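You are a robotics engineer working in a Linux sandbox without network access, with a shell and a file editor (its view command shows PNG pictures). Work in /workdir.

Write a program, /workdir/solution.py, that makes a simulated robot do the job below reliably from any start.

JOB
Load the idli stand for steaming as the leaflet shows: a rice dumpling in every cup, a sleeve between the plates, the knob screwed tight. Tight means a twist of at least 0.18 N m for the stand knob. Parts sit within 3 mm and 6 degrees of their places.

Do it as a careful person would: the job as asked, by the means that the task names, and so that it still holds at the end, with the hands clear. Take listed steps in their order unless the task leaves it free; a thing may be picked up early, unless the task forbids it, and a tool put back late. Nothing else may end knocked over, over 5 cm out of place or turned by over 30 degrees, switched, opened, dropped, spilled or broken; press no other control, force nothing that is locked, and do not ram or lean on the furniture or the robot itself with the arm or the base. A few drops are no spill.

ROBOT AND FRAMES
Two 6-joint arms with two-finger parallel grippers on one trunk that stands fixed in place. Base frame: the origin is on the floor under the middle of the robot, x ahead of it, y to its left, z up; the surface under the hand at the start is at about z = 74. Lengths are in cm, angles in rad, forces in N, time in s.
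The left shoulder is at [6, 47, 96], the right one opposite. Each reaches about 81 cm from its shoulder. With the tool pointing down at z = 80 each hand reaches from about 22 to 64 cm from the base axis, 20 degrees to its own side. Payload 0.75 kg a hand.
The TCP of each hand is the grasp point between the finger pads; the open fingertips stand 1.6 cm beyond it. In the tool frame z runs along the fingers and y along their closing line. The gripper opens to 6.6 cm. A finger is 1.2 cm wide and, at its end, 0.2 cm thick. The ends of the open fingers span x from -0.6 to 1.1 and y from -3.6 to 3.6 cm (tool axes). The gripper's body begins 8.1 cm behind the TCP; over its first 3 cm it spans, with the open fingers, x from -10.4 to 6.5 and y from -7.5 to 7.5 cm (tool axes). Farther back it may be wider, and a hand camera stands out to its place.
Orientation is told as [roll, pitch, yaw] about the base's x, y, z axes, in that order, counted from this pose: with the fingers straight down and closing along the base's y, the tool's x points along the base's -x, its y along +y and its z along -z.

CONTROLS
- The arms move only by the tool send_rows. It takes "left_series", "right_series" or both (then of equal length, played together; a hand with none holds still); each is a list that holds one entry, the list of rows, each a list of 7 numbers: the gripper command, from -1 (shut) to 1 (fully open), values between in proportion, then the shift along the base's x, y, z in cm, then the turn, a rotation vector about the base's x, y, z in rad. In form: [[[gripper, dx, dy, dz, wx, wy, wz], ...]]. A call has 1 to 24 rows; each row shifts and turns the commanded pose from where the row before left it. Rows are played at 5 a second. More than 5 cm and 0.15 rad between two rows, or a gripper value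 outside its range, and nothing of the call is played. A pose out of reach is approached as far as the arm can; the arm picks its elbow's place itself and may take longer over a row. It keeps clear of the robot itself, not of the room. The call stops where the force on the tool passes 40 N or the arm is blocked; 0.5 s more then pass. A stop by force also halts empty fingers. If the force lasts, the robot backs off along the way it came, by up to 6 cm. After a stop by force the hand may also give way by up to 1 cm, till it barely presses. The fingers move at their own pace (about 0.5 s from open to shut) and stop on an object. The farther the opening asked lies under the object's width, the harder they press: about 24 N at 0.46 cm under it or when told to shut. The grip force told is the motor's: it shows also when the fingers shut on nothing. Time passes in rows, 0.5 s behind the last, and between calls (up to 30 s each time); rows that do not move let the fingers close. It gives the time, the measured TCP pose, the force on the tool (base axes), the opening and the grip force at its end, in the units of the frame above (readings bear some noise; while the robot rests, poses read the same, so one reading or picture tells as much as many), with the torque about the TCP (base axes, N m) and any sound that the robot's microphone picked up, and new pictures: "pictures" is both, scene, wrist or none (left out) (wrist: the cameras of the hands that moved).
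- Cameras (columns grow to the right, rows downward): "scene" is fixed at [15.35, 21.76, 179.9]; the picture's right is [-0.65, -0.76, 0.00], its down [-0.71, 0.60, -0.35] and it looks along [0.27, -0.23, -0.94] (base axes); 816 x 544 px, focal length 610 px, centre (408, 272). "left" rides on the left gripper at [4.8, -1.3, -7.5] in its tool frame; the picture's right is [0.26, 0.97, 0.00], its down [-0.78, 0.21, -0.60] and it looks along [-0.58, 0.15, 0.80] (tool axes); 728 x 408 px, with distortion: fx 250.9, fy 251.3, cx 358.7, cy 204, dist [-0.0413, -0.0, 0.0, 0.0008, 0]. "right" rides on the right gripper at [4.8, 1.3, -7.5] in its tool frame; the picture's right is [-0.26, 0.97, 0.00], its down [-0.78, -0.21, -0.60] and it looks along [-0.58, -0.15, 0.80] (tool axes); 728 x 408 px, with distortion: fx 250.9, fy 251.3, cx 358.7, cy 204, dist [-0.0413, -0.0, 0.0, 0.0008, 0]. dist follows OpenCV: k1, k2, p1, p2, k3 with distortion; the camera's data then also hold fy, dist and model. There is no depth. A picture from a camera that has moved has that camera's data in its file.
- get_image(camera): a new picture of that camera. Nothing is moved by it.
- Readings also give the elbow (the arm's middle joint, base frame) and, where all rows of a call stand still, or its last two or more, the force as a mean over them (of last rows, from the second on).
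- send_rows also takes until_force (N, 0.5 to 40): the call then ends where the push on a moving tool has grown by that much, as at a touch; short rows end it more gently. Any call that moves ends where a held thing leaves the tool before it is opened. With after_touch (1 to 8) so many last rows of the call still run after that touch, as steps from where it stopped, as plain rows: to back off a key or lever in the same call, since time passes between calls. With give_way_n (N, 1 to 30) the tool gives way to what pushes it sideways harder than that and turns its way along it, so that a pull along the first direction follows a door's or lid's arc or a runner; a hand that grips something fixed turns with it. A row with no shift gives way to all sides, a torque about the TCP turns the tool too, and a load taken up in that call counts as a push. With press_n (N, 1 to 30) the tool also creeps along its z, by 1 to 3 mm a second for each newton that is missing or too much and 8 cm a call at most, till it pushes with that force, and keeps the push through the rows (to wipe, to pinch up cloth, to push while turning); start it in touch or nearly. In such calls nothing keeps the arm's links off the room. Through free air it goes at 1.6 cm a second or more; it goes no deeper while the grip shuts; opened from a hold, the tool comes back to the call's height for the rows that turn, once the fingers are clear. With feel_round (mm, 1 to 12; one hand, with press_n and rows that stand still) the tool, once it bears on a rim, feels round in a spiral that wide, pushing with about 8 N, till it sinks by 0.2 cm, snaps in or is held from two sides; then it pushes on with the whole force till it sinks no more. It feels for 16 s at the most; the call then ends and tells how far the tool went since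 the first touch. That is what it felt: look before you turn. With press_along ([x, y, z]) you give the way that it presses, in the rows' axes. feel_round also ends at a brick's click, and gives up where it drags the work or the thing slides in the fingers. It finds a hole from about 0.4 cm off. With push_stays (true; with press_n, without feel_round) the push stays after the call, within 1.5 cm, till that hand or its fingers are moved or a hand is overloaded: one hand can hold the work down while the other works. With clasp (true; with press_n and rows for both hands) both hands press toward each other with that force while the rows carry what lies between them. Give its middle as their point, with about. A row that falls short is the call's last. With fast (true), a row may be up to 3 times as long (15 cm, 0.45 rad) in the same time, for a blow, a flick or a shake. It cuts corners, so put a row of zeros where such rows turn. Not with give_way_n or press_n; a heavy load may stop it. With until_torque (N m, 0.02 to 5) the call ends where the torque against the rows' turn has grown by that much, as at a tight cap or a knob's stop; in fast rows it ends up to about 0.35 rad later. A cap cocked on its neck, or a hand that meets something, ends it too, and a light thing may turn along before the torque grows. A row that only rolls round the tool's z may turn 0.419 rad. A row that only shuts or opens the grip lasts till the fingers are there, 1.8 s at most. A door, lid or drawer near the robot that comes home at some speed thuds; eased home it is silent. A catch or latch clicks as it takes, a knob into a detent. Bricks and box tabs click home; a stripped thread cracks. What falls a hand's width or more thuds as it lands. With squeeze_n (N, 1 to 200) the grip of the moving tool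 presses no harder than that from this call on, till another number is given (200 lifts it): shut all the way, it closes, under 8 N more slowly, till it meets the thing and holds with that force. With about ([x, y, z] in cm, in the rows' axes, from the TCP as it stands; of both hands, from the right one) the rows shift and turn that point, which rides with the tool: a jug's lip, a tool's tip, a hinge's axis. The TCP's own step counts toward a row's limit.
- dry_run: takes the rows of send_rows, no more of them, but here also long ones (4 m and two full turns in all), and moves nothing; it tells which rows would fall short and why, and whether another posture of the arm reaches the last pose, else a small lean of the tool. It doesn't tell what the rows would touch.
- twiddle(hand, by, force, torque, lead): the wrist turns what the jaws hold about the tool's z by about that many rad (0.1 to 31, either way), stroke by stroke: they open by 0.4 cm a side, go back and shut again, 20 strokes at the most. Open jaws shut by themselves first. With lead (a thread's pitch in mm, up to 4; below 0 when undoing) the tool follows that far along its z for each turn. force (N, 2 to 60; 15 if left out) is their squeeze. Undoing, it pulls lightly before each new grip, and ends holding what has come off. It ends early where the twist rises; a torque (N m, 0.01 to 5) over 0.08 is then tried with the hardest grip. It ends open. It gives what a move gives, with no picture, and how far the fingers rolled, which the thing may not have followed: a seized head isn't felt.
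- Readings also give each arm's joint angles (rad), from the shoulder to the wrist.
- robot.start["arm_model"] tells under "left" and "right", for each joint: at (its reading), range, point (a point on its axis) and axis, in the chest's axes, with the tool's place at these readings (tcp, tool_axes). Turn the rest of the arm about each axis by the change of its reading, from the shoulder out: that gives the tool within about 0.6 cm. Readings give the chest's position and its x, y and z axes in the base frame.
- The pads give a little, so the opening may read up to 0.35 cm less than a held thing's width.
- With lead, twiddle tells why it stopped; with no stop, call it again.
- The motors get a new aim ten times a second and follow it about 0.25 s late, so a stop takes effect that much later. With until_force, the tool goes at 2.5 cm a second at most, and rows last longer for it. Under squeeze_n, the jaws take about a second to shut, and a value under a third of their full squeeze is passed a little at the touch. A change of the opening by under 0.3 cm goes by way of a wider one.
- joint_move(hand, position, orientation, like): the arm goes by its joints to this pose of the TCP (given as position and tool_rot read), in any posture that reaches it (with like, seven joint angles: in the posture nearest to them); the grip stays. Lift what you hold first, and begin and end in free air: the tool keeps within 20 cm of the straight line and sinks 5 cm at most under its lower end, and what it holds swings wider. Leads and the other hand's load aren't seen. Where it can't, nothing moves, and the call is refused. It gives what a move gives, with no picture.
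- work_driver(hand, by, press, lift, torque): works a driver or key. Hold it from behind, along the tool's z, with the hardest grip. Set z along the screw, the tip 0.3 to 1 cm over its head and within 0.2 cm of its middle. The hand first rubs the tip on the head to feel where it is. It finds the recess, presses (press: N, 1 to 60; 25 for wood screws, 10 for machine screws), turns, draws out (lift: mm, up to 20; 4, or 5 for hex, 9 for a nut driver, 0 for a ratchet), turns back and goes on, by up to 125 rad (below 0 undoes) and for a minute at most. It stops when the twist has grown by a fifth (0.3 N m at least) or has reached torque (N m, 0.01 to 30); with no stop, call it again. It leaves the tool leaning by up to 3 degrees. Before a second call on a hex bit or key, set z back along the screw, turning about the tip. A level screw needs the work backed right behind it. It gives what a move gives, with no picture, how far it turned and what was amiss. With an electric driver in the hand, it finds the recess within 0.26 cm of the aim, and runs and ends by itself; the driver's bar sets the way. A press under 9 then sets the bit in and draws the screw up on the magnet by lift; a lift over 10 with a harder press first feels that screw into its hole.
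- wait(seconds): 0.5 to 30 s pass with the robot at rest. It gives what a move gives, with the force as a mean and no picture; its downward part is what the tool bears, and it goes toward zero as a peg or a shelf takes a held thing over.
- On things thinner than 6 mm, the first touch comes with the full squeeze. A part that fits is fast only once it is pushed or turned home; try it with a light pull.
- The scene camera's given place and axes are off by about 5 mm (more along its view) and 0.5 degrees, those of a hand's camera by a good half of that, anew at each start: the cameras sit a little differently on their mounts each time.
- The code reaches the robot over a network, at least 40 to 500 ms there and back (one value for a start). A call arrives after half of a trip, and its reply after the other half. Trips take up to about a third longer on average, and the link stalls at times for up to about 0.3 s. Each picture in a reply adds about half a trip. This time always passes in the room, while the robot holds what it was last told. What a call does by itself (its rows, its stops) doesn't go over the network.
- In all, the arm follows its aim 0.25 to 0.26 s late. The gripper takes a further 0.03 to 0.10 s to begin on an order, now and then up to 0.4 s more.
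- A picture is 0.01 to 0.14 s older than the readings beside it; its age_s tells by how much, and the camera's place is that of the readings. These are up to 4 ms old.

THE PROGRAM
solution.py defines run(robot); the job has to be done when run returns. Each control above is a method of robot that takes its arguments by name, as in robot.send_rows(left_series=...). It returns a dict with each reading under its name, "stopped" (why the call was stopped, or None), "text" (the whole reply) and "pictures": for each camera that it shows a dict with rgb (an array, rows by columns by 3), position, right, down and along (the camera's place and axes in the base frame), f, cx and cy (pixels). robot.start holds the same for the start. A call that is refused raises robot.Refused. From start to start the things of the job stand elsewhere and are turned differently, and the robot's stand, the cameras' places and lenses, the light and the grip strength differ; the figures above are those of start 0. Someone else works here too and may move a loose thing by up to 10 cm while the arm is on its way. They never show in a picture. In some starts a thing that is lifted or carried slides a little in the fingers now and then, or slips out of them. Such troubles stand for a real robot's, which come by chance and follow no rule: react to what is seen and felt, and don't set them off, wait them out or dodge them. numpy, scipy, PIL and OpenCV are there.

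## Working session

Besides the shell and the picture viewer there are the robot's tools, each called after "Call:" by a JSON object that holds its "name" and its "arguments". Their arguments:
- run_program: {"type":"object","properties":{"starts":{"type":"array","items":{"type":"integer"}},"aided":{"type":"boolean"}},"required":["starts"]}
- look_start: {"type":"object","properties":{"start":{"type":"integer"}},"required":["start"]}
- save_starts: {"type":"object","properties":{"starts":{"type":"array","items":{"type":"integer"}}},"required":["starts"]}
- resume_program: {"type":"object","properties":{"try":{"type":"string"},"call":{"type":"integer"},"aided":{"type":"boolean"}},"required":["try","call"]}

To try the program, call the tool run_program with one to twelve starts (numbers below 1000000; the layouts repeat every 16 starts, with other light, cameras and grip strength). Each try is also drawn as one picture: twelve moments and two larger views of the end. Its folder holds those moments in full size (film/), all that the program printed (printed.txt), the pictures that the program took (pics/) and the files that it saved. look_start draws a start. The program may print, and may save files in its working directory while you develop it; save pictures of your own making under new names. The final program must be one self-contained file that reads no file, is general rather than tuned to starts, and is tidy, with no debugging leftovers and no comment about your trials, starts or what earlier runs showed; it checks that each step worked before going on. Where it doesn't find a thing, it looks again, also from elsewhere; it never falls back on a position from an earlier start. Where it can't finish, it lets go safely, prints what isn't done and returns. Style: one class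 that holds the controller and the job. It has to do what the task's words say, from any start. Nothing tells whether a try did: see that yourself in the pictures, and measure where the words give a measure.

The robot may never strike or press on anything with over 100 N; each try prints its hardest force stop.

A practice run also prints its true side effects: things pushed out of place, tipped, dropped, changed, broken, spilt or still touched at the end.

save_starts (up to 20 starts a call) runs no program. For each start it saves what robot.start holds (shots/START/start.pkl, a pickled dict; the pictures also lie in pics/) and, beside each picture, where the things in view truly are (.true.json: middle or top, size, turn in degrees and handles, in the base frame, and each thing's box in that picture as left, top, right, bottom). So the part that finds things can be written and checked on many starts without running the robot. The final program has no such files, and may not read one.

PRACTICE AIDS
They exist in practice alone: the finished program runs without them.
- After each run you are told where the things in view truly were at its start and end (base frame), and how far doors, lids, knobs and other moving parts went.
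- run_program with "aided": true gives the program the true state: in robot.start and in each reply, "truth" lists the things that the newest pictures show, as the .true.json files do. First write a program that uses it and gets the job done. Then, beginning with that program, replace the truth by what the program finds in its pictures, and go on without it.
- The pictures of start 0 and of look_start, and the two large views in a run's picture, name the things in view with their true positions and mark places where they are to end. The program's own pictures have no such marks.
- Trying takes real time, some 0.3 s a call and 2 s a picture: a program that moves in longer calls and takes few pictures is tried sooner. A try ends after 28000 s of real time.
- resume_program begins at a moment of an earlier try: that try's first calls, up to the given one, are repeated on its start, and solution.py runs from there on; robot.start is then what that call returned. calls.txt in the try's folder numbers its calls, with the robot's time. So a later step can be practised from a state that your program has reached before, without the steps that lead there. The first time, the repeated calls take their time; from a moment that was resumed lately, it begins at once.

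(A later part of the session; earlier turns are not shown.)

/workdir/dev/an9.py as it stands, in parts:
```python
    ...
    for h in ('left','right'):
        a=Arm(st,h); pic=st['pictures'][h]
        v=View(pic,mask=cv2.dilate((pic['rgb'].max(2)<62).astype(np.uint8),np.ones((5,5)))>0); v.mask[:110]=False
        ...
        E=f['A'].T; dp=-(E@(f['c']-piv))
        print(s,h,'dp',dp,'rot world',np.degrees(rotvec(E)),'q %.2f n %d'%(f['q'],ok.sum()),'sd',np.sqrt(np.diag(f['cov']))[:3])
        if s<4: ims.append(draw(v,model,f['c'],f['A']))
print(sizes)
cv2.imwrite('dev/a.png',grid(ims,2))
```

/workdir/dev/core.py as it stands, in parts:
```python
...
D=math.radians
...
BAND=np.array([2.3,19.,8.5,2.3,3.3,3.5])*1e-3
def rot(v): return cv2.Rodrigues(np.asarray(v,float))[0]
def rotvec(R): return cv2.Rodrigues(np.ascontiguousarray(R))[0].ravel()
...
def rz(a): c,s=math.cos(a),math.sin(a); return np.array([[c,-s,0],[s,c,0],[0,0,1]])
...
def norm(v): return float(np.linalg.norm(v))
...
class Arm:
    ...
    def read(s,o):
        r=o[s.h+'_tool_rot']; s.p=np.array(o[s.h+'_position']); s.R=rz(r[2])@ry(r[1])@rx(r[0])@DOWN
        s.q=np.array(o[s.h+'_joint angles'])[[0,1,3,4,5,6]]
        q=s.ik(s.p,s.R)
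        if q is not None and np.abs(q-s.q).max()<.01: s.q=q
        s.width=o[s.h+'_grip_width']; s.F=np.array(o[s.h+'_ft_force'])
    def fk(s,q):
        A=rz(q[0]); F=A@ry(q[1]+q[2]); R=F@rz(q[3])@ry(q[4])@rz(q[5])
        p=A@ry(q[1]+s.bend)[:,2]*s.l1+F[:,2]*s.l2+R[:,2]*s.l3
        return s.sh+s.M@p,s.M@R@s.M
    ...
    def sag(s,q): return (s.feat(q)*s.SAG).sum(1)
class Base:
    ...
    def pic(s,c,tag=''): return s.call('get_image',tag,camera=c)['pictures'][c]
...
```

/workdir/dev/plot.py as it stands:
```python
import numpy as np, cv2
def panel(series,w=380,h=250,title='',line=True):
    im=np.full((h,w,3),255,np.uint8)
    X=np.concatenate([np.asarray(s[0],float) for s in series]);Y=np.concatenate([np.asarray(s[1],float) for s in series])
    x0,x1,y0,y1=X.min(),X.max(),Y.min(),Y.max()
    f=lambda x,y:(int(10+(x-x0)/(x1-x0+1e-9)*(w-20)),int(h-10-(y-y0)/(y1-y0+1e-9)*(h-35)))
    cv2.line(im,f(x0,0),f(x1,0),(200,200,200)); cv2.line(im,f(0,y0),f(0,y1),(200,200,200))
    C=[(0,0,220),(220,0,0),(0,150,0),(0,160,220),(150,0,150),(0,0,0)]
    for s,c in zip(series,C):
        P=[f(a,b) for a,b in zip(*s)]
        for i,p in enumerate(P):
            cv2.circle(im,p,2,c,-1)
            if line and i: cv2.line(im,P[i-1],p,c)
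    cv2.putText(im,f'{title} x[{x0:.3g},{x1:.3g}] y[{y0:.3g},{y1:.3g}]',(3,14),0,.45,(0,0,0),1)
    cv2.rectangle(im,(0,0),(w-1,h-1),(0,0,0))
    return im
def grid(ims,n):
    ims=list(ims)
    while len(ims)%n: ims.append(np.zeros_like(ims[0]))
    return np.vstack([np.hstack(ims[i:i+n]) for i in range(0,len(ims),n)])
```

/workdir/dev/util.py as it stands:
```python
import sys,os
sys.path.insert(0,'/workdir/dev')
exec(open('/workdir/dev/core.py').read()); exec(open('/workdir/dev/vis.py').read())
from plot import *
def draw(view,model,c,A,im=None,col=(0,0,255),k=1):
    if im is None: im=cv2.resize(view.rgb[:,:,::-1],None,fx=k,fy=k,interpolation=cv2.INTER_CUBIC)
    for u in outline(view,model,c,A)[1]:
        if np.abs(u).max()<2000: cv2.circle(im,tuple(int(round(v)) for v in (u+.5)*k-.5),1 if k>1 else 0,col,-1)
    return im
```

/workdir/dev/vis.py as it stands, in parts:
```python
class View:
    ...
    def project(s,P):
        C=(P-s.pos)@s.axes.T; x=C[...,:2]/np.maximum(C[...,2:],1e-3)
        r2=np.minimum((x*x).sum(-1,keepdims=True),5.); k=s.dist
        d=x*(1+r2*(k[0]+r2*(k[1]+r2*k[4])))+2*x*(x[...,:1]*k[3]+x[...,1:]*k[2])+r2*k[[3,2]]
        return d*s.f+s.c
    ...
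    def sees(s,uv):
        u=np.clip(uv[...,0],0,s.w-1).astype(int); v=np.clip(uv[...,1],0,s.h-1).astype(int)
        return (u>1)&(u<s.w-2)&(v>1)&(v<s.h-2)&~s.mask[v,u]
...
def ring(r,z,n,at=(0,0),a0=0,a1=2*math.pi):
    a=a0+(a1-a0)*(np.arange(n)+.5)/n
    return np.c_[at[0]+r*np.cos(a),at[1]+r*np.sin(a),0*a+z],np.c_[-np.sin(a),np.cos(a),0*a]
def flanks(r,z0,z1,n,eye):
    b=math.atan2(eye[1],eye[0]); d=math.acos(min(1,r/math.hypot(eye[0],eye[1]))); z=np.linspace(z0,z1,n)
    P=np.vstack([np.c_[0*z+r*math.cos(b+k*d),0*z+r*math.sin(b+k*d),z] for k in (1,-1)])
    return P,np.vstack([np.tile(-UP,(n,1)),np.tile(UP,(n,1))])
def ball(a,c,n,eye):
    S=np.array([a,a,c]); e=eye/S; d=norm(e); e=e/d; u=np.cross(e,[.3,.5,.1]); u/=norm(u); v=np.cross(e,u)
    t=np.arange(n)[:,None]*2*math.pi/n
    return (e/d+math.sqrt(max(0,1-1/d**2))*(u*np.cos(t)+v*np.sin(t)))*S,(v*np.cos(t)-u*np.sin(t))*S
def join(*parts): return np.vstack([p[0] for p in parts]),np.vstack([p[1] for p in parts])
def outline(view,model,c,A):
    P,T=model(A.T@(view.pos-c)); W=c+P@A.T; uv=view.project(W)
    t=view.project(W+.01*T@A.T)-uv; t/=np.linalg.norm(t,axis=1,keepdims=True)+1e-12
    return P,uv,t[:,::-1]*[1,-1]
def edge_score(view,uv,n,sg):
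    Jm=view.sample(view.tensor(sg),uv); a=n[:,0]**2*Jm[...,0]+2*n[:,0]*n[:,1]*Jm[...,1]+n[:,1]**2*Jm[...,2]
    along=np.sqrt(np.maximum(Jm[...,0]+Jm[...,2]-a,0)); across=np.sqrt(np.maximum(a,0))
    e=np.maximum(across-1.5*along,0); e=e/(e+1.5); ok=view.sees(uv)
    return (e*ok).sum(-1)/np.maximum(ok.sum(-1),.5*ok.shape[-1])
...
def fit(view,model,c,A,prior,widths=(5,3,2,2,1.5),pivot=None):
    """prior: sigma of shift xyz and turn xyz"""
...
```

Call:
{"name": "run_program", "arguments": {"starts": [1,9], "aided": true}}

```text
start 1: the program ran to its end; ended at 83 s after 46 calls; force stops 0; side effects: none; picture: runs/005_start1/film.png
truly, at the start (base frame, cm): idli stand middle [54.2, 16.6, 82.2], turned -86.0 degrees; idli plate middle [48.5, 52.5, 76.5], turned 90.0 degrees; rice dumpling middle [44.0, -0.4, 76.6], turned 88.0 degrees; rice dumpling middle [44.0, -6.8, 76.6], turned 138.0 degrees; rice dumpling middle [43.4, -13.2, 76.6], turned -172.0 degrees; rice dumpling middle [43.5, -19.6, 76.6], turned -122.0 degrees; spacer sleeve middle [63.1, -3.8, 75.8], turned -91.0 degrees; idli plate middle [48.5, 35.5, 76.5], turned 107.0 degrees; rice dumpling middle [50.4, -1.0, 76.6], turned 108.0 degrees; rice dumpling middle [50.5, -7.4, 76.6], turned 158.0 degrees; rice dumpling middle [49.9, -13.8, 76.6], turned -152.0 degrees; rice dumpling middle [51.3, -21.8, 76.6], turned 31.0 degrees; spacer sleeve middle [64.7, -9.7, 75.8], turned 88.0 degrees; idli plate middle [62.7, 44.0, 76.5], turned 124.0 degrees; rice dumpling middle [56.9, -1.6, 76.6], turned 128.0 degrees; rice dumpling middle [57.0, -8.0, 76.6], turned 178.0 degrees
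truly, at the end (base frame, cm): idli stand middle [54.2, 16.6, 82.2], turned -86.0 degrees; idli plate middle [48.5, 52.5, 76.5], turned 90.0 degrees; rice dumpling middle [44.0, -0.4, 76.6], turned 88.0 degrees; rice dumpling middle [44.0, -6.8, 76.6], turned 138.0 degrees; rice dumpling middle [43.4, -13.2, 76.6], turned -172.0 degrees; rice dumpling middle [43.5, -19.6, 76.6], turned -122.0 degrees; spacer sleeve middle [63.1, -3.8, 75.8], turned -91.0 degrees; idli plate middle [48.5, 35.5, 76.5], turned 107.0 degrees; rice dumpling middle [50.4, -1.0, 76.6], turned 108.0 degrees; rice dumpling middle [50.5, -7.4, 76.6], turned 158.0 degrees; rice dumpling middle [49.9, -13.8, 76.6], turned -152.0 degrees; rice dumpling middle [51.3, -21.8, 76.6], turned 31.0 degrees; spacer sleeve middle [64.7, -9.7, 75.8], turned 88.0 degrees; idli plate middle [62.7, 44.0, 76.5], turned 124.0 degrees; rice dumpling middle [56.9, -1.6, 76.6], turned 128.0 degrees; rice dumpling middle [57.0, -8.0, 76.6], turned 178.0 degrees
sync left [ 2.61  2.67  2.64  1.46 -1.02  2.44] [-1. -1.  1. -1. -1. -1.]
sync right [-2.4   3.06  1.9  -1.3  -0.96 -4.95] [-1. -1.  1.  1. -1. -1.]
look left t 6.3 [48.24 44.14 92.5 ] err [-0.12 -0.14 -0.33] rot 0.3 F [-3.8  0.7 -0.8] q4 1.21
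look left t 10.2 [50.23 44.   92.5 ] err [0.03 0.02 0.06] rot 0.2 F [-4.3  0.2 -1. ] q4 1.25
look left t 17.3 [50.23 44.   92.5 ] err [0.12 0.07 0.06] rot 0.5 F [-1.1  0.2  0.8] q4 1.26
look left t 21.2 [44.25 44.41 90.5 ] err [-0.2  -0.04  0.09] rot 0.5 F [ 3.2 -0.2 -0.9] q4 0.63
look left t 25.1 [43.38 39.87 90.5 ] err [ 0.07  0.   -0.19] rot 0.3 F [-2.5  2.   0.5] q4 0.70
joint path
look left t 32.2 [44.01 49.02 90.5 ] err [-0.1  -0.22 -0.13] rot 0.8 F [-2.  -0.9 -0.2] q4 0.71
look left t 33.8 [47.12 46.51 83.5 ] err [-0.18  0.07  0.16] rot 0.2 F [-2.6 -0.7  0.5] q4 0.55
look left t 38.1 [48.24 44.14 92.5 ] err [ 0.09 -0.39 -0.13] rot 1.4 F [-3.4 -0.4 -1.1] q4 1.20
 left t 40.9 [ 28.  30. 100.] err [0.04 0.07 0.12] rot 0.3 F [ 2.  -2.8 -0.1] q4 1.35
look right t 43.6 [ 47.58 -10.68  92.6 ] err [ 0.01 -0.25 -0.17] rot 0.2 F [-5.3 -4.2 -1.3] q4 1.53
look right t 47.4 [49.09 -9.36 92.6 ] err [-0.04  0.01 -0.08] rot 0.2 F [-5.1 -5.8 -1.3] q4 1.67
look right t 54.7 [49.09 -9.36 92.6 ] err [-0.09  0.14 -0.9 ] rot 0.9 F [-2.9 -2.5 -1.5] q4 1.67
look right t 58.5 [ 44.57 -13.31  90.6 ] err [ 0.17 -0.    0.55] rot 0.8 F [ 3.7  2.6 -1.2] q4 0.81
look right t 62.0 [ 47.17 -17.13  90.6 ] err [-0.02 -0.03  0.24] rot 0.6 F [-3.6 -1.1 -0.2] q4 0.74
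look right t 67.7 [ 41.14 -10.22  90.6 ] err [0.09 0.01 0.05] rot 0.5 F [-1.5 -3.   0.6] q4 0.75
look right t 69.3 [45.11 -9.79 83.6 ] err [ 0.02 -0.1   0.05] rot 0.2 F [-1.9 -2.4  0.7] q4 0.62
look right t 72.9 [ 47.58 -10.68  92.6 ] err [-0.07  0.12  0.08] rot 1.1 F [-4.9 -4.8 -0.9] q4 1.53
 right t 75.9 [ 28. -30. 100.] err [0.29 0.22 0.5 ] rot 0.2 F [2.  2.6 0.3] q4 1.37
look left t 77.6 [36. 20. 98.] err [-0.22 -0.02 -0.06] rot 0.3 F [-3.   2.8 -0.3] q4 1.14
look left t 80.7 [32.  5. 98.] err [ 0.04 -0.03 -0.08] rot 0.4 F [-2.4  4.1 -0.7] q4 1.42
look left t 82.9 [32.  0. 98.] err [-0.01  0.    0.01] rot 0.4 F [-2.8  7.  -2.9] q4 1.69

start 9: the program ran to its end; ended at 75 s after 46 calls; force stops 0; side effects: none; picture: runs/005_start9/film.png
truly, at the start (base frame, cm): idli stand middle [53.2, 7.1, 82.2], turned -76.0 degrees; idli plate middle [48.5, 42.5, 76.5], turned 90.0 degrees; rice dumpling middle [44.2, -9.1, 76.6], turned 88.0 degrees; rice dumpling middle [44.2, -15.5, 76.6], turned 138.0 degrees; rice dumpling middle [43.7, -21.9, 76.6], turned -172.0 degrees; rice dumpling middle [43.7, -28.3, 76.6], turned -122.0 degrees; spacer sleeve middle [65.2, -11.3, 75.8], turned 88.0 degrees; idli plate middle [48.5, 25.5, 76.5], turned 107.0 degrees; rice dumpling middle [50.7, -9.6, 76.6], turned 108.0 degrees; rice dumpling middle [50.7, -16.0, 76.6], turned 158.0 degrees; rice dumpling middle [50.2, -22.4, 76.6], turned -152.0 degrees; rice dumpling middle [50.2, -28.8, 76.6], turned -102.0 degrees; spacer sleeve middle [64.9, -18.3, 75.8], turned 88.0 degrees; idli plate middle [62.7, 34.0, 76.5], turned 124.0 degrees; rice dumpling middle [57.2, -10.2, 76.6], turned 128.0 degrees; rice dumpling middle [57.2, -16.6, 76.6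], turned 178.0 degrees
truly, at the end (base frame, cm): idli stand middle [53.2, 7.1, 82.2], turned -76.0 degrees; idli plate middle [48.5, 42.5, 76.5], turned 90.0 degrees; rice dumpling middle [44.2, -9.1, 76.6], turned 88.0 degrees; rice dumpling middle [44.2, -15.5, 76.6], turned 138.0 degrees; rice dumpling middle [43.7, -21.9, 76.6], turned -172.0 degrees; rice dumpling middle [43.7, -28.3, 76.6], turned -122.0 degrees; spacer sleeve middle [65.2, -11.3, 75.8], turned 88.0 degrees; idli plate middle [48.5, 25.5, 76.5], turned 107.0 degrees; rice dumpling middle [50.7, -9.6, 76.6], turned 108.0 degrees; rice dumpling middle [50.7, -16.0, 76.6], turned 158.0 degrees; rice dumpling middle [50.2, -22.4, 76.6], turned -152.0 degrees; rice dumpling middle [50.2, -28.8, 76.6], turned -102.0 degrees; spacer sleeve middle [64.9, -18.3, 75.8], turned 88.0 degrees; idli plate middle [62.7, 34.0, 76.5], turned 124.0 degrees; rice dumpling middle [57.2, -10.2, 76.6], turned 128.0 degrees; rice dumpling middle [57.2, -16.6, 76.6], turned 178.0 degrees
sync left [-1.58  4.11  1.59 -1.84  0.45  1.97] [-1. -1.  1.  1. -1. -1.]
sync right [ 0.29  3.58  3.41  3.   -5.   -5.19] [-1. -1.  1. -1. -1. -1.]
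look left t 5.7 [48.31 34.56 92.5 ] err [-0.11  0.02 -0.38] rot 0.6 F [-2.6  0.5 -1.7] q4 1.24
look left t 9.2 [50.23 34.   92.5 ] err [0.09 0.16 0.03] rot 0.5 F [-4.1  1.  -1. ] q4 1.28
look left t 15.9 [50.23 34.   92.5 ] err [0.2  0.07 0.07] rot 0.6 F [-2.7  0.3 -0.1] q4 1.28
look left t 19.7 [44.48 35.69 90.5 ] err [-0.22 -0.06  0.13] rot 0.7 F [ 3.5 -0.8 -0.4] q4 0.64
look left t 23.2 [42.65 31.45 90.5 ] err [ 0.09  0.1  -0.22] rot 0.4 F [-2.6  1.8  0.5] q4 0.70
joint path
look left t 29.9 [45.24 40.25 90.5 ] err [ 0.22 -0.27 -0.15] rot 0.5 F [-0.5 -1.1 -0.1] q4 0.71
look left t 31.1 [47.74 37.13 83.5 ] err [-0.16  0.19  0.48] rot 0.4 F [-3.  -0.5  1. ] q4 0.55
look left t 34.8 [48.31 34.56 92.5 ] err [ 0.16 -0.25 -0.1 ] rot 0.6 F [-3.4  1.  -1.5] q4 1.23
 left t 37.1 [ 28.  30. 100.] err [0.1  0.2  0.35] rot 0.5 F [ 1.9 -2.7  1.1] q4 1.36
look right t 39.5 [ 47.54 -18.96  92.6 ] err [-0.08  0.15 -0.38] rot 0.4 F [-4.2 -2.8 -0.9] q4 1.37
look right t 43.0 [ 49.2  -17.84  92.6 ] err [ 0.2  -0.21  0.09] rot 0.5 F [-0.6 -1.9 -0.6] q4 1.43
look right t 49.6 [ 49.2  -17.84  92.6 ] err [-0.09  0.04  0.14] rot 0.5 F [-0.9 -0.6  0.3] q4 1.44
look right t 53.1 [ 44.23 -21.2   90.6 ] err [-0.16 -0.01 -0.05] rot 0.5 F [3.4 2.3 0. ] q4 0.71
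look right t 56.3 [ 46.34 -25.31  90.6 ] err [-0.1   0.14 -0.15] rot 0.5 F [-3.8 -0.3  0.9] q4 0.71
look right t 61.8 [ 41.2 -17.7  90.6] err [ 0.05 -0.21 -0.02] rot 0.5 F [-1.6 -2.1  0. ] q4 0.72
look right t 63.1 [ 45.2  -17.77  83.6 ] err [ 0.01 -0.06  0.09] rot 0.3 F [-1.9 -1.2  2.1] q4 0.57
look right t 66.5 [ 47.54 -18.96  92.6 ] err [ 0.03  0.11 -0.03] rot 0.3 F [-3.8 -2.  -1. ] q4 1.37
 right t 69.0 [ 28. -30. 100.] err [ 0.04 -0.02  0.29] rot 0.3 F [ 2.4  2.  -1.1] q4 1.36
look left t 70.6 [36. 20. 98.] err [-0.15 -0.12 -0.26] rot 0.3 F [-1.5  2.4 -0.4] q4 1.13
look left t 73.1 [32.  5. 98.] err [-0.13  0.01 -0.16] rot 0.5 F [-2.5  4.3 -1.5] q4 1.41
look left t 75.2 [32.  0. 98.] err [0.04 0.06 0.02] rot 0.4 F [-1.9  5.  -1. ] q4 1.71
```

```bash
cd /workdir && cat > dev/an10.py <<'E'
from util import *
import json
def plate(eye): return join(ring(7.67,-.03,96),*[ring(2.54,0,32,(4.5*math.cos(a),4.5*math.sin(a))) for a in np.arange(4)*math.pi/2],ring(1.09,1.8,24))
ims=[]; out=[]
for s in (1,9):
    L,M=pickle.load(open(f'runs/005_start{s}/log.pkl','rb')); st=L[0][2]
    T={}
    for n,k,o in L:
        for t in o.get('truth',[]): T[(t['name'],tuple(t['centre']))]=t
    T=list(T.values()); print(len(T),[(t['name'],t['centre'],t['size']) for t in T if 'knob' in t['name']])
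    for i,(nm,k,o) in enumerate(L):
        if nm!='get_image:look': continue
        h=k['camera']; a=Arm(st,h); a.read([o for n,k,o in L[:i] if 'time' in o][-1]); pic=o['pictures'][h]
        v=View(pic,mask=cv2.dilate((pic['rgb'].max(2)<62).astype(np.uint8),np.ones((5,5)))>0); v.mask[:110]=False
        piv=a.p.copy()
        def model(eye):
            out=[]
            for t in T:
                c=np.array(t['centre'])-piv
                if 'plate' in t['name']:
                    A=rz(D(t['yaw']+45)); P,Tn=plate(eye); out.append((P@A.T+c+[0,0,-.2],Tn@A.T))
                elif 'dumpl' in t['name']:
                    P,Tn=ball(1.85,1.65,24,eye-c); out.append((P+c,Tn))
                elif 'stand' in t['name']:
                    c[2]=74-piv[2]; P,Tn=join(ring(6.2,.3,48),flanks(.4,2,16,20,eye-c)); out.append((P+c,Tn))
            return join(*out)
        P,uv,n=outline(v,model,piv,np.eye(3)); ok=v.sees(uv)&((P+piv-v.pos)@v.axes[2]>5)
        g=np.mgrid[-6:7,-6:7,-8:9].reshape(3,-1).T*D(.9)
        k=np.nonzero(ok)[0][::2]
        sc=np.concatenate([edge_score(v,v.project(np.stack([P[k]@rot(w).T for w in gg])+piv),n[k],3.) for gg in np.array_split(g,4)])
        best=None
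        for j in np.argsort(-sc)[:6]:
            f=fit(v,model,piv,rot(g[j]),[.7,.7,.7,.04,.04,.04],(9,7,5,4,3,3,2,2))
            if best is None or f['q']>best['q']: best=f
        f=best
        E=f['A'].T; dp=-(E@(f['c']-piv))
        print(s,h,'dp',dp,'tool',a.R.T@dp,'rot world',np.degrees(rotvec(E)),'tool',np.degrees(a.R.T@rotvec(E)),'q %.2f n %d'%(f['q'],ok.sum()),'q',a.q)
        out.append((s,h,a.q,a.p,a.R,dp,rotvec(E),f['cov']))
        if s==1: ims.append(draw(v,model,f['c'],f['A']))
pickle.dump(out,open('dev/err.pkl','wb'))
cv2.imwrite('dev/a.png',grid([ims[i] for i in (0,4,6,8,12,14)],2))
E
time python3 dev/an10.py
```

```text
16 []
1 left dp [ 0.18 -0.1  -0.16] tool [-0.18 -0.09  0.16] rot world [-3.85 -0.54  1.84] tool [ 3.82 -0.8  -1.82] q 0.73 n 725 q [0.07 0.29 1.65 0.   1.21 0.  ]
1 left dp [ 0.18  0.06 -0.13] tool [-0.15 -0.12  0.13] rot world [-4.13 -0.4   1.75] tool [ 2.65  3.2  -1.75] q 0.67 n 500 q [0.07 0.35 1.55 0.   1.25 1.04]
1 left dp [ 0.08 -0.25 -0.16] tool [-0.26 -0.04  0.16] rot world [-3.68 -0.58  1.68] tool [ 1.12 -3.56 -1.66] q 0.76 n 627 q [ 0.07  0.36  1.53 -0.    1.26 -1.04]
1 left dp [0.26 0.26 0.  ] tool [-0.23  0.27  0.08] rot world [-3.25 -0.56  2.59] tool [ 2.1  -0.79 -3.54] q 0.76 n 713 q [ 0.07  0.01  2.15  0.    0.63 -0.01]
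1 left dp [-0.4   0.6  -0.53] tool [0.35 0.72 0.4 ] rot world [-3.4   1.43  2.54] tool [ 0.17  2.98 -3.34] q 0.77 n 542 q [ 0.46  0.05  2.23 -0.93  0.7   1.69]
1 left dp [0.61 0.78 0.45] tool [-0.26  0.99 -0.38] rot world [-1.9  -1.37  3.56] tool [-1.67 -2.29 -3.18] q 0.71 n 748 q [-0.32  0.04  2.23  0.92  0.71 -1.68]
1 left dp [0.54 1.11 0.24] tool [ 0.07  1.21 -0.36] rot world [-1.51 -0.74  4.03] tool [-1.91 -1.53 -3.61] q 0.66 n 571 q [-0.23  0.28  2.21  1.21  0.55 -1.95]
1 left dp [ 0.2  -0.12 -0.13] tool [-0.21 -0.1   0.14] rot world [-3.84 -0.57  1.81] tool [ 3.77 -0.91 -1.81] q 0.74 n 725 q [ 0.07  0.29  1.64  0.02  1.2  -0.02]
1 right dp [ 0.14 -0.21 -0.22] tool [ 0.03 -0.25  0.22] rot world [3.37 3.52 0.38] tool [-4.86  0.41 -0.38] q 0.72 n 381 q [ 0.71  0.76  0.84  0.    1.53 -0.01]
1 right dp [-0.05 -0.19 -0.19] tool [0.18 0.08 0.19] rot world [3.23 3.77 1.02] tool [-3.08 -3.89 -1.03] q 0.72 n 1013 q [ 0.72  0.91  0.56 -0.    1.67 -1.04]
1 right dp [ 0.26 -0.46 -0.29] tool [-0.4  -0.35  0.29] rot world [3.26 2.97 1.14] tool [-2.12  3.85 -1.21] q 0.81 n 193 q [0.72 0.93 0.55 0.   1.67 1.05]
1 right dp [ 0.38 -0.38 -0.32] tool [ 0.08 -0.53  0.31] rot world [ 2.33  2.87 -1.49] tool [-2.88  0.65  2.67] q 0.71 n 194 q [ 0.72  0.38  1.59 -0.01  0.81  0.01]
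1 right dp [ 0.89 -0.2   0.55] tool [-0.36 -0.92 -0.42] rot world [ 3.74  1.17 -1.87] tool [-0.42 -3.34  2.74] q 0.55 n 937 q [ 0.44  0.36  1.75  0.8   0.74 -1.42]
1 right dp [ 0.72 -1.49 -0.86] tool [ 0.1  -1.56  1.02] rot world [ 0.41  3.18 -2.7 ] tool [1.09 3.13 2.57] q 0.69 n 350 q [ 1.    0.37  1.74 -0.8   0.75  1.42]
1 right dp [-0.11  0.09 -0.15] tool [0.17 0.1  0.06] rot world [-6.15  2.65 -7.76] tool [9.38 3.28 2.5 ] q 0.25 n 262 q [ 0.93  0.57  1.67 -0.9   0.62  1.51]
1 right dp [ 0.15 -0.18 -0.2 ] tool [ 0.01 -0.24  0.2 ] rot world [3.35 3.57 0.46] tool [-4.88  0.43 -0.4 ] q 0.69 n 395 q [ 0.72  0.76  0.84  0.01  1.53 -0.01]
1 left dp [-0.23 -0.22 -0.07] tool [ 0.1  -0.31  0.05] rot world [-3.41  1.8   1.41] tool [ 3.56 -0.15 -2.04] q 0.73 n 821 q [ 0.76  0.07  1.77 -0.04  1.14  0.25]
1 left dp [-0.3   0.19 -0.13] tool [0.28 0.24 0.09] rot world [-2.89  3.03  0.55] tool [ 2.21  3.47 -0.95] q 0.63 n 507 q [ 1.08  0.45  1.22 -0.16  1.42  1.27]
1 left dp [-0.27  0.39 -0.37] tool [0.19 0.48 0.32] rot world [-2.29  3.45 -0.19] tool [0.31 4.13 0.05] q 0.62 n 667 q [ 1.22  0.73  0.78 -0.43  1.69  1.7 ]
16 []
9 left dp [-0.4  -0.08  0.16] tool [ 0.36 -0.19 -0.16] rot world [-1.22 -0.96 -3.24] tool [ 0.86 -1.28  3.25] q 0.76 n 714 q [ 0.29  0.35  1.56 -0.    1.24  0.  ]
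9 left dp [-0.14 -0.37  0.17] tool [ 0.36 -0.17 -0.17] rot world [-1.24 -1.06 -3.21] tool [1.61 0.1  3.22] q 0.81 n 455 q [0.28 0.41 1.45 0.01 1.28 1.04]
9 left dp [-0.23  0.01  0.14] tool [ 0.07 -0.22 -0.14] rot world [-0.57 -1.15 -3.17] tool [-1.   -0.84  3.16] q 0.77 n 810 q [ 0.29  0.41  1.45 -0.01  1.28 -1.04]
9 left dp [-0.38 -0.13  0.22] tool [ 0.23 -0.23 -0.32] rot world [ 0.43 -1.52 -3.  ] tool [ 0.26 -1.33  3.11] q 0.77 n 707 q [ 0.29  0.06  2.09  0.01  0.64 -0.01]
9 left dp [-0.71 -0.58 -0.14] tool [ 0.76 -0.32 -0.43] rot world [ 0.27  0.98 -3.24] tool [1.56 0.82 2.9 ] q 0.74 n 571 q [ 0.66  0.09  2.18 -0.93  0.7   1.68]
9 left dp [-0.33  0.63 -0.05] tool [ 0.58  0.13 -0.39] rot world [ 1.88 -2.4  -1.37] tool [-1.55 -0.    2.96] q 0.71 n 661 q [-0.09  0.1   2.17  0.93  0.71 -1.67]
9 left dp [-0.49  0.72  0.  ] tool [ 0.68  0.07 -0.54] rot world [ 2.33 -2.2  -1.4 ] tool [-1.63  0.44  3.07] q 0.68 n 534 q [ 0.    0.3   2.15  1.18  0.55 -1.9 ]
9 left dp [-0.31 -0.04  0.11] tool [ 0.28 -0.13 -0.11] rot world [-1.24 -1.11 -3.2 ] tool [ 0.9  -1.41  3.19] q 0.74 n 719 q [ 0.29  0.34  1.56  0.    1.23 -0.  ]
9 right dp [-0.08 -0.4  -0.05] tool [ 0.29 -0.28  0.05] rot world [ 2.94  2.94 -2.14] tool [-4.09  0.77  2.13] q 0.77 n 302 q [ 0.6   0.55  1.22  0.01  1.37 -0.  ]
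9 right dp [ 0.04 -0.17  0.06] tool [ 0.18 -0.03 -0.06] rot world [ 2.72  2.89 -2.09] tool [-2.7  -2.91  2.1 ] q 0.75 n 965 q [ 0.59  0.62  1.09 -0.01  1.43 -1.05]
9 right dp [-0.06 -0.48  0.  ] tool [-0.16 -0.46 -0.  ] rot world [ 3.48  3.67 -1.81] tool [-1.52  4.84  1.79] q 0.84 n 185 q [0.59 0.63 1.08 0.01 1.44 1.05]
9 right dp [ 0.26 -0.56 -0.22] tool [ 0.17 -0.6   0.17] rot world [ 2.82  2.71 -3.09] tool [-2.55  0.64  4.24] q 0.68 n 276 q [ 0.59  0.23  1.84  0.01  0.71 -0.01]
9 right dp [ 0.9  -0.29  0.42] tool [-0.3  -0.94 -0.31] rot world [ 3.41  1.61 -2.92] tool [-0.39 -2.61  3.98] q 0.63 n 808 q [ 0.28  0.24  1.95  0.84  0.71 -1.51]
9 right dp [ 0.2  -1.31 -0.5 ] tool [ 0.13 -1.31  0.54] rot world [ 2.09  2.88 -4.17] tool [0.94 2.94 4.52] q 0.69 n 265 q [ 0.91  0.24  1.95 -0.85  0.72  1.52]
9 right dp [-0.18  0.04 -0.1 ] tool [ 0.21  0.04 -0.03] rot world [-6.14  1.38 -7.13] tool [9.25 1.29 1.78] q 0.31 n 219 q [ 0.83  0.45  1.9  -1.04  0.57  1.69]
9 right dp [-0.03 -0.35 -0.1 ] tool [ 0.22 -0.27  0.09] rot world [ 2.95  2.82 -2.19] tool [-4.01  0.68  2.21] q 0.79 n 306 q [ 0.59  0.55  1.22  0.    1.37 -0.  ]
9 left dp [-0.6  -0.16  0.25] tool [ 0.39 -0.44 -0.33] rot world [-0.89 -0.75 -3.19] tool [ 0.93 -1.1   3.07] q 0.78 n 675 q [ 0.76  0.07  1.77 -0.05  1.13  0.25]
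9 left dp [-0.6  -0.52  0.14] tool [ 0.65 -0.41 -0.25] rot world [-1.15  0.05 -3.55] tool [1.71 0.26 3.3 ] q 0.73 n 718 q [ 1.08  0.44  1.23 -0.16  1.41  1.27]
9 left dp [-0.52 -0.63 -0.03] tool [ 0.71 -0.28 -0.3 ] rot world [-0.38  1.23 -3.86] tool [1.36 1.24 3.63] q 0.64 n 755 q [ 1.22  0.74  0.76 -0.43  1.71  1.7 ]
real	0m12.863s
user	0m12.681s
sys	0m0.424s
```

View /workdir/dev/a.png

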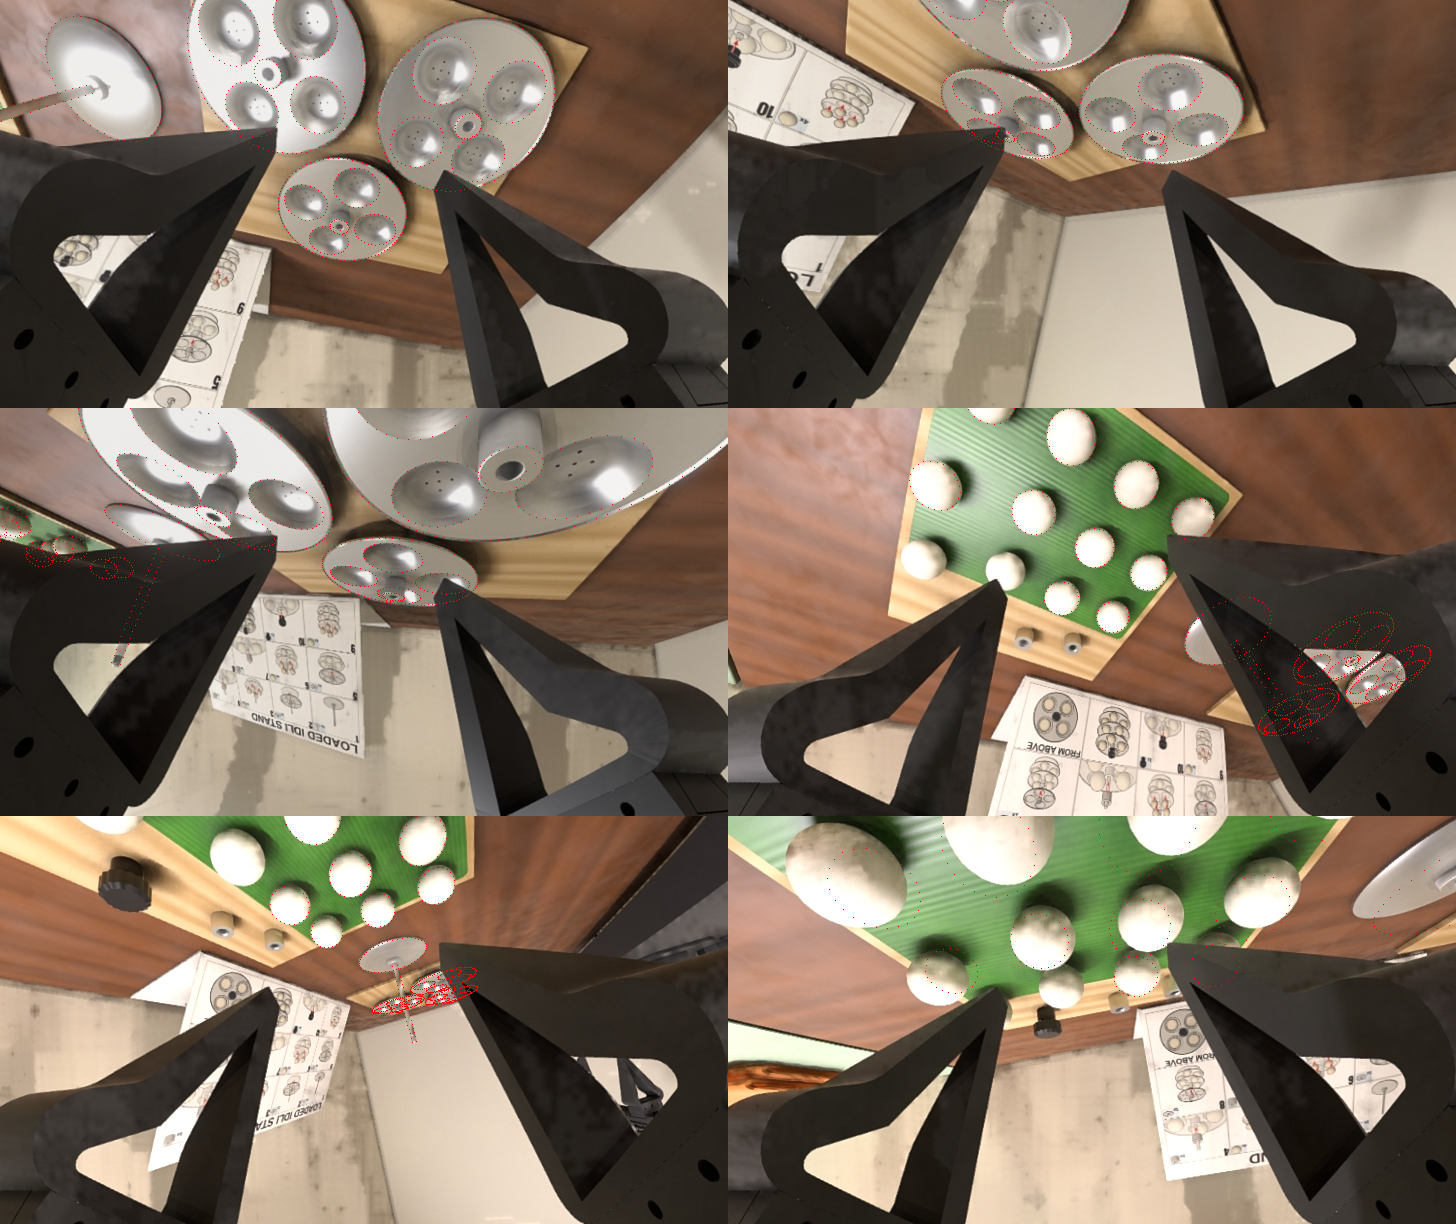

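```bash
cd /workdir && cat > dev/an11.py <<'E'
from util import *
from scipy.optimize import least_squares
out=pickle.load(open('dev/err.pkl','rb'))
for s in (1,9):
  L,M=pickle.load(open(f'runs/005_start{s}/log.pkl','rb')); st=L[0][2]
  for h in ('left','right'):
    a=Arm(st,h); d=[o for o in out if o[0]==s and o[1]==h and norm(o[6])<D(8)]
    def res(x,pr=True):
        r=[]
        for _,_,q,p,R,dp,w,cov in d:
            p0,R0=a.fk(q); p1,R1=a.fk(q+x[:6]+x[12]*a.sag(q))
            pc=p1+R1@x[6:9]+x[13:16]; Rc=R1@rot(x[9:12])
            r+=[(pc-p0-dp)/.1,(rotvec(Rc@R0.T)-w)/D(.2)]
        if pr: r+=[x[:6]/D(3),x[6:9]/.3,x[9:12]/D(.35),[x[12]/1.],x[13:16]/.1]
        return np.concatenate(r)
    x=least_squares(res,np.zeros(16)).x; r=res(x,False).reshape(-1,6)*[.1,.1,.1,.2,.2,.2]
    print(s,h,'joint',np.degrees(x[:6]),'mount',x[6:9],np.degrees(x[9:12]),'flex %.2f'%x[12],'base',x[13:16]); print(r)
E
time python3 dev/an11.py
```

```text
1 left joint [-1.08 -0.19  0.44  3.91 -0.88 -0.64] mount [-0.15  0.06  0.19] [0.16 0.19 0.01] flex 0.21 base [-0.11  0.29 -0.07]
[[ 0.   -0.05  0.07  0.02  0.01  0.03]
 [-0.12 -0.08  0.06  0.14 -0.38 -0.05]
 [ 0.07 -0.04  0.11  0.03  0.06  0.  ]
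 [-0.04  0.01 -0.02  0.05 -0.02  0.02]
 [-0.1   0.09 -0.1   0.26 -0.14 -0.08]
 [ 0.05 -0.02 -0.   -0.02  0.05  0.01]
 [ 0.04 -0.01  0.07  0.18  0.05  0.05]
 [-0.   -0.03  0.08  0.    0.01  0.04]
 [ 0.06  0.04 -0.05  0.04  0.25  0.01]
 [ 0.02 -0.09 -0.06  0.07  0.07  0.12]
 [ 0.13 -0.09 -0.08  0.06  0.03  0.03]]
1 right joint [-1.9   0.31  0.22  4.64  0.79 -2.36] mount [-0.25 -0.01  0.28] [-0.25 -0.23 -0.03] flex 0.26 base [ 0.05 -0.03 -0.02]
[[-0.01  0.01 -0.01  0.06  0.04 -0.04]
 [-0.    0.01 -0.01  0.01  0.08 -0.04]
 [-0.03 -0.04  0.06 -0.    0.31 -0.23]
 [ 0.04 -0.02 -0.    0.13 -0.07  0.11]
 [-0.01  0.01 -0.   -0.15 -0.18  0.03]
 [-0.04  0.08  0.   -0.17 -0.08  0.06]
 [-0.01 -0.01 -0.02  0.06 -0.04 -0.08]]
9 left joint [-0.07 -0.92  0.55  0.65 -1.61 -3.47] mount [ 0.31 -0.14 -0.16] [0.1  0.21 0.05] flex -0.33 base [-0.21  0.05 -0.05]
[[ 0.05 -0.11  0.03  0.19 -0.07  0.02]
 [-0.01 -0.1   0.03  0.06 -0.14 -0.02]
 [ 0.03  0.09  0.05 -0.22  0.07 -0.09]
 [-0.06  0.05  0.01 -0.17  0.11  0.13]
 [-0.01  0.07 -0.03 -0.05 -0.03 -0.06]
 [-0.01 -0.04  0.05  0.09 -0.   -0.  ]
 [ 0.1   0.   -0.04  0.01  0.15  0.1 ]
 [-0.05 -0.15  0.09  0.27  0.05 -0.02]
 [ 0.07  0.02 -0.08 -0.04  0.02 -0.1 ]
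 [ 0.04  0.08 -0.02  0.05  0.15 -0.05]
 [ 0.06  0.02 -0.05  0.05 -0.17 -0.03]]
9 right joint [-1.56 -0.21 -0.18  4.07  0.9  -0.13] mount [-0.03 -0.18  0.21] [-0.22  0.34 -0.  ] flex -0.06 base [ 0.05 -0.1  -0.06]
[[ 0.05  0.08  0.01  0.07  0.17 -0.07]
 [ 0.   -0.02 -0.11 -0.03  0.03  0.14]
 [-0.14  0.1  -0.03 -0.09 -0.75 -0.13]
 [-0.01  0.01  0.09 -0.2   0.14 -0.18]
 [ 0.01 -0.03  0.14 -0.18 -0.15 -0.17]
 [ 0.03 -0.07 -0.1  -0.36 -0.04 -0.04]
 [ 0.    0.03  0.05  0.06  0.28  0.01]]
real	0m0.754s
user	0m0.750s
sys	0m0.124s
```

```bash
cd /workdir && cat > dev/an12.py <<'E'
from util import *
for s in range(16):
    st=pickle.load(open(f'shots/{s}/start.pkl','rb'))
    if s==0:
        print(st.keys()); print(st['arm_model']); print(st['text'])
    print(s,st['chest position'],np.array(st['chest axes']).ravel(),st['left_position'],st['right_position'],st['arm_model']['left']['point'][1])
X=[];Y=[]
for run in ('004_start0','005_start1','005_start9'):
    L,M=pickle.load(open(f'runs/{run}/log.pkl','rb')); st=L[0][2]
    j=0
    for h,tag,q0,qt,qc,q,st0,st1,n in M:
        a=Arm(st,h)
        for nm,k,o in L:
            if 'time' in o and nm.startswith('send_rows'):
                a.read(o)
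                if np.abs(a.q-q).max()<1e-9: break
        else: continue
        if tag.startswith(('lift','carry','down','back')) and run.startswith('004'): 
            print(tag,(qc-q-a.sag(q)-BAND*st1)*1000); continue
        p,R=a.fk(q); tau=[]
        for i in range(6):
            p1,R1=a.fk(q+np.eye(6)[i]*1e-5); tau.append((a.F@(p1-p)/100+np.array(o[h+'_torque'])@rotvec(R1@R.T))*1e5 if False else (a.F@(p1-p)/100+np.array(o[h+'_torque'])@(rotvec(a.fk(q+np.eye(6)[i]*1e-2)[1]@R.T)*1e-3))*1e5)
        X.append(qc-q-a.sag(q)); Y.append(tau)
X=np.array(X);Y=np.array(Y)
for i in range(6):
    c=np.polyfit(X[:,i],Y[:,i],1); print(i,c,np.corrcoef(X[:,i],Y[:,i])[0,1],np.abs(Y[:,i]).mean())
cv2.imwrite('dev/a.png',grid([panel([(X[:,i]*1000,Y[:,i])],title=str(i),line=False) for i in range(6)],3))
E
time python3 dev/an12.py
```

```text
dict_keys(['stopped', 'text', 'time', 'left_position', 'left_tool_rot', 'left_ft_force', 'left_torque', 'left_grip_width', 'left_finger_force', 'left_joint angles', 'left_elbow', 'right_position', 'right_tool_rot', 'right_ft_force', 'right_torque', 'right_grip_width', 'right_finger_force', 'right_joint angles', 'right_elbow', 'chest position', 'chest axes', 'pictures', 'arm_model'])
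{'left': {'at': [0.96866, 0.59271, 0.0, 0.93567, 0.00017, 1.62734, 0.96709], 'range': [[-3.05433, 3.05433], [-1.81514, 1.22173], [0.0, 0.0], [0.03491, 3.10669], [-3.05433, 3.05433], [-1.8326, 2.19911], [-3.05433, 3.05433]], 'point': [[6.0, 47.0, -4.8], [6.0, 47.0, 0.0], [6.0, 47.0, 0.0], [18.29, 29.12, 21.56], [29.61, 12.65, 22.4], [35.26, 4.41, 22.83], [35.18, 4.54, 12.35]], 'axis': [[0.0, 0.0, -1.0], [0.8242, 0.5664, 0.0], [0.0, 0.0, 0.0], [0.8242, 0.5664, 0.0], [-0.5659, 0.8234, -0.0423], [0.8242, 0.5664, -0.0001], [0.0082, -0.0117, 0.9999]], 'slides': [False, False, False, False, False, False, False], 'tcp': [35.11, 4.65, 2.85], 'tool_axes': [[-1.0, 0.0007, 0.0074], [0.0008, 0.9999, 0.0117], [-0.0074, 0.0117, -0.9999]]}, 'right': {'at': [0.66392, -0.06615, 0.0, 1.59017, -0.00105, 1.6263, 0.662], 'range': [[-3.05433, 3.05433], [-1.81514, 1.22173], [0.0, 0.0], [0.03491, 3.10669], [-3.05433, 3.05433], [-1.8326, 2.19911], [-3.05433, 3.05433]], 'point': [[6.0, -47.0, -4.81], [6.0, -47.0, 0.0], [6.0, -47.0, 0.0], [9.12, -44.56, 30.33], [24.85, -32.25, 31.26], [32.72, -26.09, 31.73], [32.65, -26.16, 21.26]], 'axis': [[0.0, 0.0, 1.0], [-0.6162, 0.7876, 0.0], [0.0, 0.0, 0.0], [-0.6162, 0.7876, 0.0], [0.7867, 0.6156, 0.0467], [-0.6162, 0.7876, -0.001], [-0.0062, -0.0061, -1.0]], 'slides': [False, False, False, False, False, False, False], 'tcp': [32.6, -26.22, 11.76], 'tool_axes': [[-1.0, -0.0011, 0.0054], [-0.0012, 1.0, -0.0061], [-0.0054, -0.0061, -1.0]]}}
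time: 0.0
left_position: [35.12, 4.66, 98.84]
left_tool_rot: [0.012, 0.007, 0.0]
left_ft_force: [-0.4, -0.1, 0.0]
left_torque: [0.03, -0.03, -0.01]
left_grip_width: 6.61
left_finger_force: 0.0
left_joint angles: [0.969, 0.593, 0.0, 0.935, 0.0, 1.627, 0.967]
left_elbow: [18.29, 29.2, 117.5]
right_position: [32.61, -26.23, 107.75]
right_tool_rot: [-0.007, 0.005, 0.002]
right_ft_force: [0.0, 0.6, -0.3]
right_torque: [0.03, -0.04, 0.0]
right_grip_width: 6.62
right_finger_force: 0.1
right_joint angles: [0.663, -0.066, 0.0, 1.59, -0.002, 1.627, 0.661]
right_elbow: [9.04, -44.5, 126.24]
chest position: [0.0, -0.01, 95.99]
chest axes: [[1.0, 0.0, 0.0], [0.0, 1.0, 0.0], [0.0, 0.0, 1.0]]
0 [0.0, -0.01, 95.99] [1. 0. 0. 0. 1. 0. 0. 0. 1.] [35.12, 4.66, 98.84] [32.61, -26.23, 107.75] [6.0, 47.0, 0.0]
1 [-0.01, 0.02, 96.0] [ 1.  0.  0. -0.  1.  0.  0.  0.  1.] [37.97, 17.4, 97.79] [33.52, -11.41, 103.22] [6.0, 47.0, 0.0]
2 [0.02, 0.0, 96.0] [1. 0. 0. 0. 1. 0. 0. 0. 1.] [35.07, 4.46, 95.5] [37.25, -28.13, 104.37] [6.0, 47.0, 0.0]
3 [-0.01, 0.01, 95.99] [1. 0. 0. 0. 1. 0. 0. 0. 1.] [27.54, 9.21, 107.28] [32.9, -13.01, 102.38] [6.0, 47.0, 0.0]
4 [-0.01, -0.0, 96.01] [ 1.  0.  0. -0.  1.  0.  0.  0.  1.] [33.7, 10.83, 98.02] [37.21, -29.48, 98.31] [6.0, 47.0, 0.0]
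5 [-0.0, -0.01, 96.01] [1. 0. 0. 0. 1. 0. 0. 0. 1.] [32.44, 14.33, 103.21] [39.26, -14.32, 95.58] [6.0, 47.0, 0.0]
6 [-0.01, -0.0, 95.99] [ 1.  0.  0. -0.  1.  0.  0.  0.  1.] [33.0, 12.86, 101.25] [37.06, -19.39, 102.6] [6.0, 47.0, 0.0]
7 [0.01, -0.0, 96.01] [1. 0. 0. 0. 1. 0. 0. 0. 1.] [28.38, 6.11, 107.59] [36.44, -26.8, 98.73] [6.0, 47.0, 0.0]
8 [0.01, -0.01, 96.0] [1. 0. 0. 0. 1. 0. 0. 0. 1.] [28.66, 4.31, 105.98] [36.56, -33.67, 108.57] [6.0, 47.0, 0.0]
9 [-0.02, 0.01, 95.99] [ 1.  0.  0. -0.  1.  0.  0.  0.  1.] [34.41, 8.45, 99.32] [34.69, -23.43, 106.31] [6.0, 47.0, 0.0]
10 [0.01, -0.01, 95.99] [1. 0. 0. 0. 1. 0. 0. 0. 1.] [28.31, 6.34, 106.85] [47.06, -33.98, 97.82] [6.0, 47.0, 0.0]
11 [0.0, -0.01, 96.0] [1. 0. 0. 0. 1. 0. 0. 0. 1.] [28.83, 3.62, 106.95] [36.22, -20.9, 101.07] [6.0, 47.0, 0.0]
12 [-0.01, -0.0, 95.99] [ 1.  0.  0. -0.  1.  0.  0.  0.  1.] [27.99, 7.69, 107.38] [33.02, -25.75, 108.79] [6.0, 47.0, 0.0]
13 [-0.0, 0.01, 96.0] [1. 0. 0. 0. 1. 0. 0. 0. 1.] [28.87, 2.67, 103.53] [41.29, -28.83, 106.37] [6.0, 47.0, 0.0]
14 [-0.01, 0.0, 96.01] [1. 0. 0. 0. 1. 0. 0. 0. 1.] [33.46, 11.55, 99.7] [35.95, -21.28, 98.82] [6.0, 47.0, 0.0]
15 [-0.01, -0.02, 96.01] [1. 0. 0. 0. 1. 0. 0. 0. 1.] [28.81, 3.28, 104.32] [36.26, -20.83, 100.97] [6.0, 47.0, 0.0]
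back [ 1.1  -0.19 -3.48 -2.52  3.01 -0.04]
lift [ -2.97 -91.02  -5.93   3.98   0.62   5.34]
lift+ [  -2.22 -161.57  -45.32  -30.12   12.77   41.35]
lift+ [  -1.71 -230.43  -88.47  -61.19   27.63   70.88]
lift+ [  -1.27 -269.81 -184.01 -112.99   56.    131.74]
lift+ [  -1.82 -304.64 -287.24 -156.86   89.31  179.28]
carry [ -35.91 -359.15 -371.32 -208.44  173.93  301.11]
carry+ [ -31.89 -243.98 -510.77 -202.67  191.49  340.24]
carry+ [ -24.88 -242.35 -486.14 -153.65  150.65  299.77]
carry+ [ -16.62 -275.33 -449.44 -166.6   114.03  307.28]
carry+ [ -12.21 -255.87 -492.44 -243.51  116.62  376.08]
down [ -16.98 -316.01 -352.01 -157.81   88.56  272.45]
down+ [ -17.7  -365.84 -324.87 -221.16   78.04  339.67]
down+ [ -14.93 -361.33 -354.87 -276.7    85.69  385.8 ]
down+ [ -17.61 -353.53 -342.4  -237.77  101.38  333.16]
down+ [ -22.67 -374.68 -318.92 -184.11  113.04  284.36]
down [ -21.05 -387.86 -276.52 -154.75   87.31  278.77]
back [ -69.3  -436.2  -345.42 -354.38  205.7   525.03]
0 [-28.8   0. ] -0.28972028607424666 0.2580551945612768
1 [-11.1    0.26] -0.3953195015181608 0.463059090791832
2 [-85.51  -0.1 ] -0.8795716399527205 0.8939179648531212
3 [-3.62 -0.02] -0.1733605199289777 0.09799879714929116
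4 [22.09  0.07] 0.24338787309475238 0.4786679610002141
5 [ 0.76 -0.  ] 0.19543455622698006 0.021276844243127525
real	0m0.604s
user	0m0.472s
sys	0m0.134s
```

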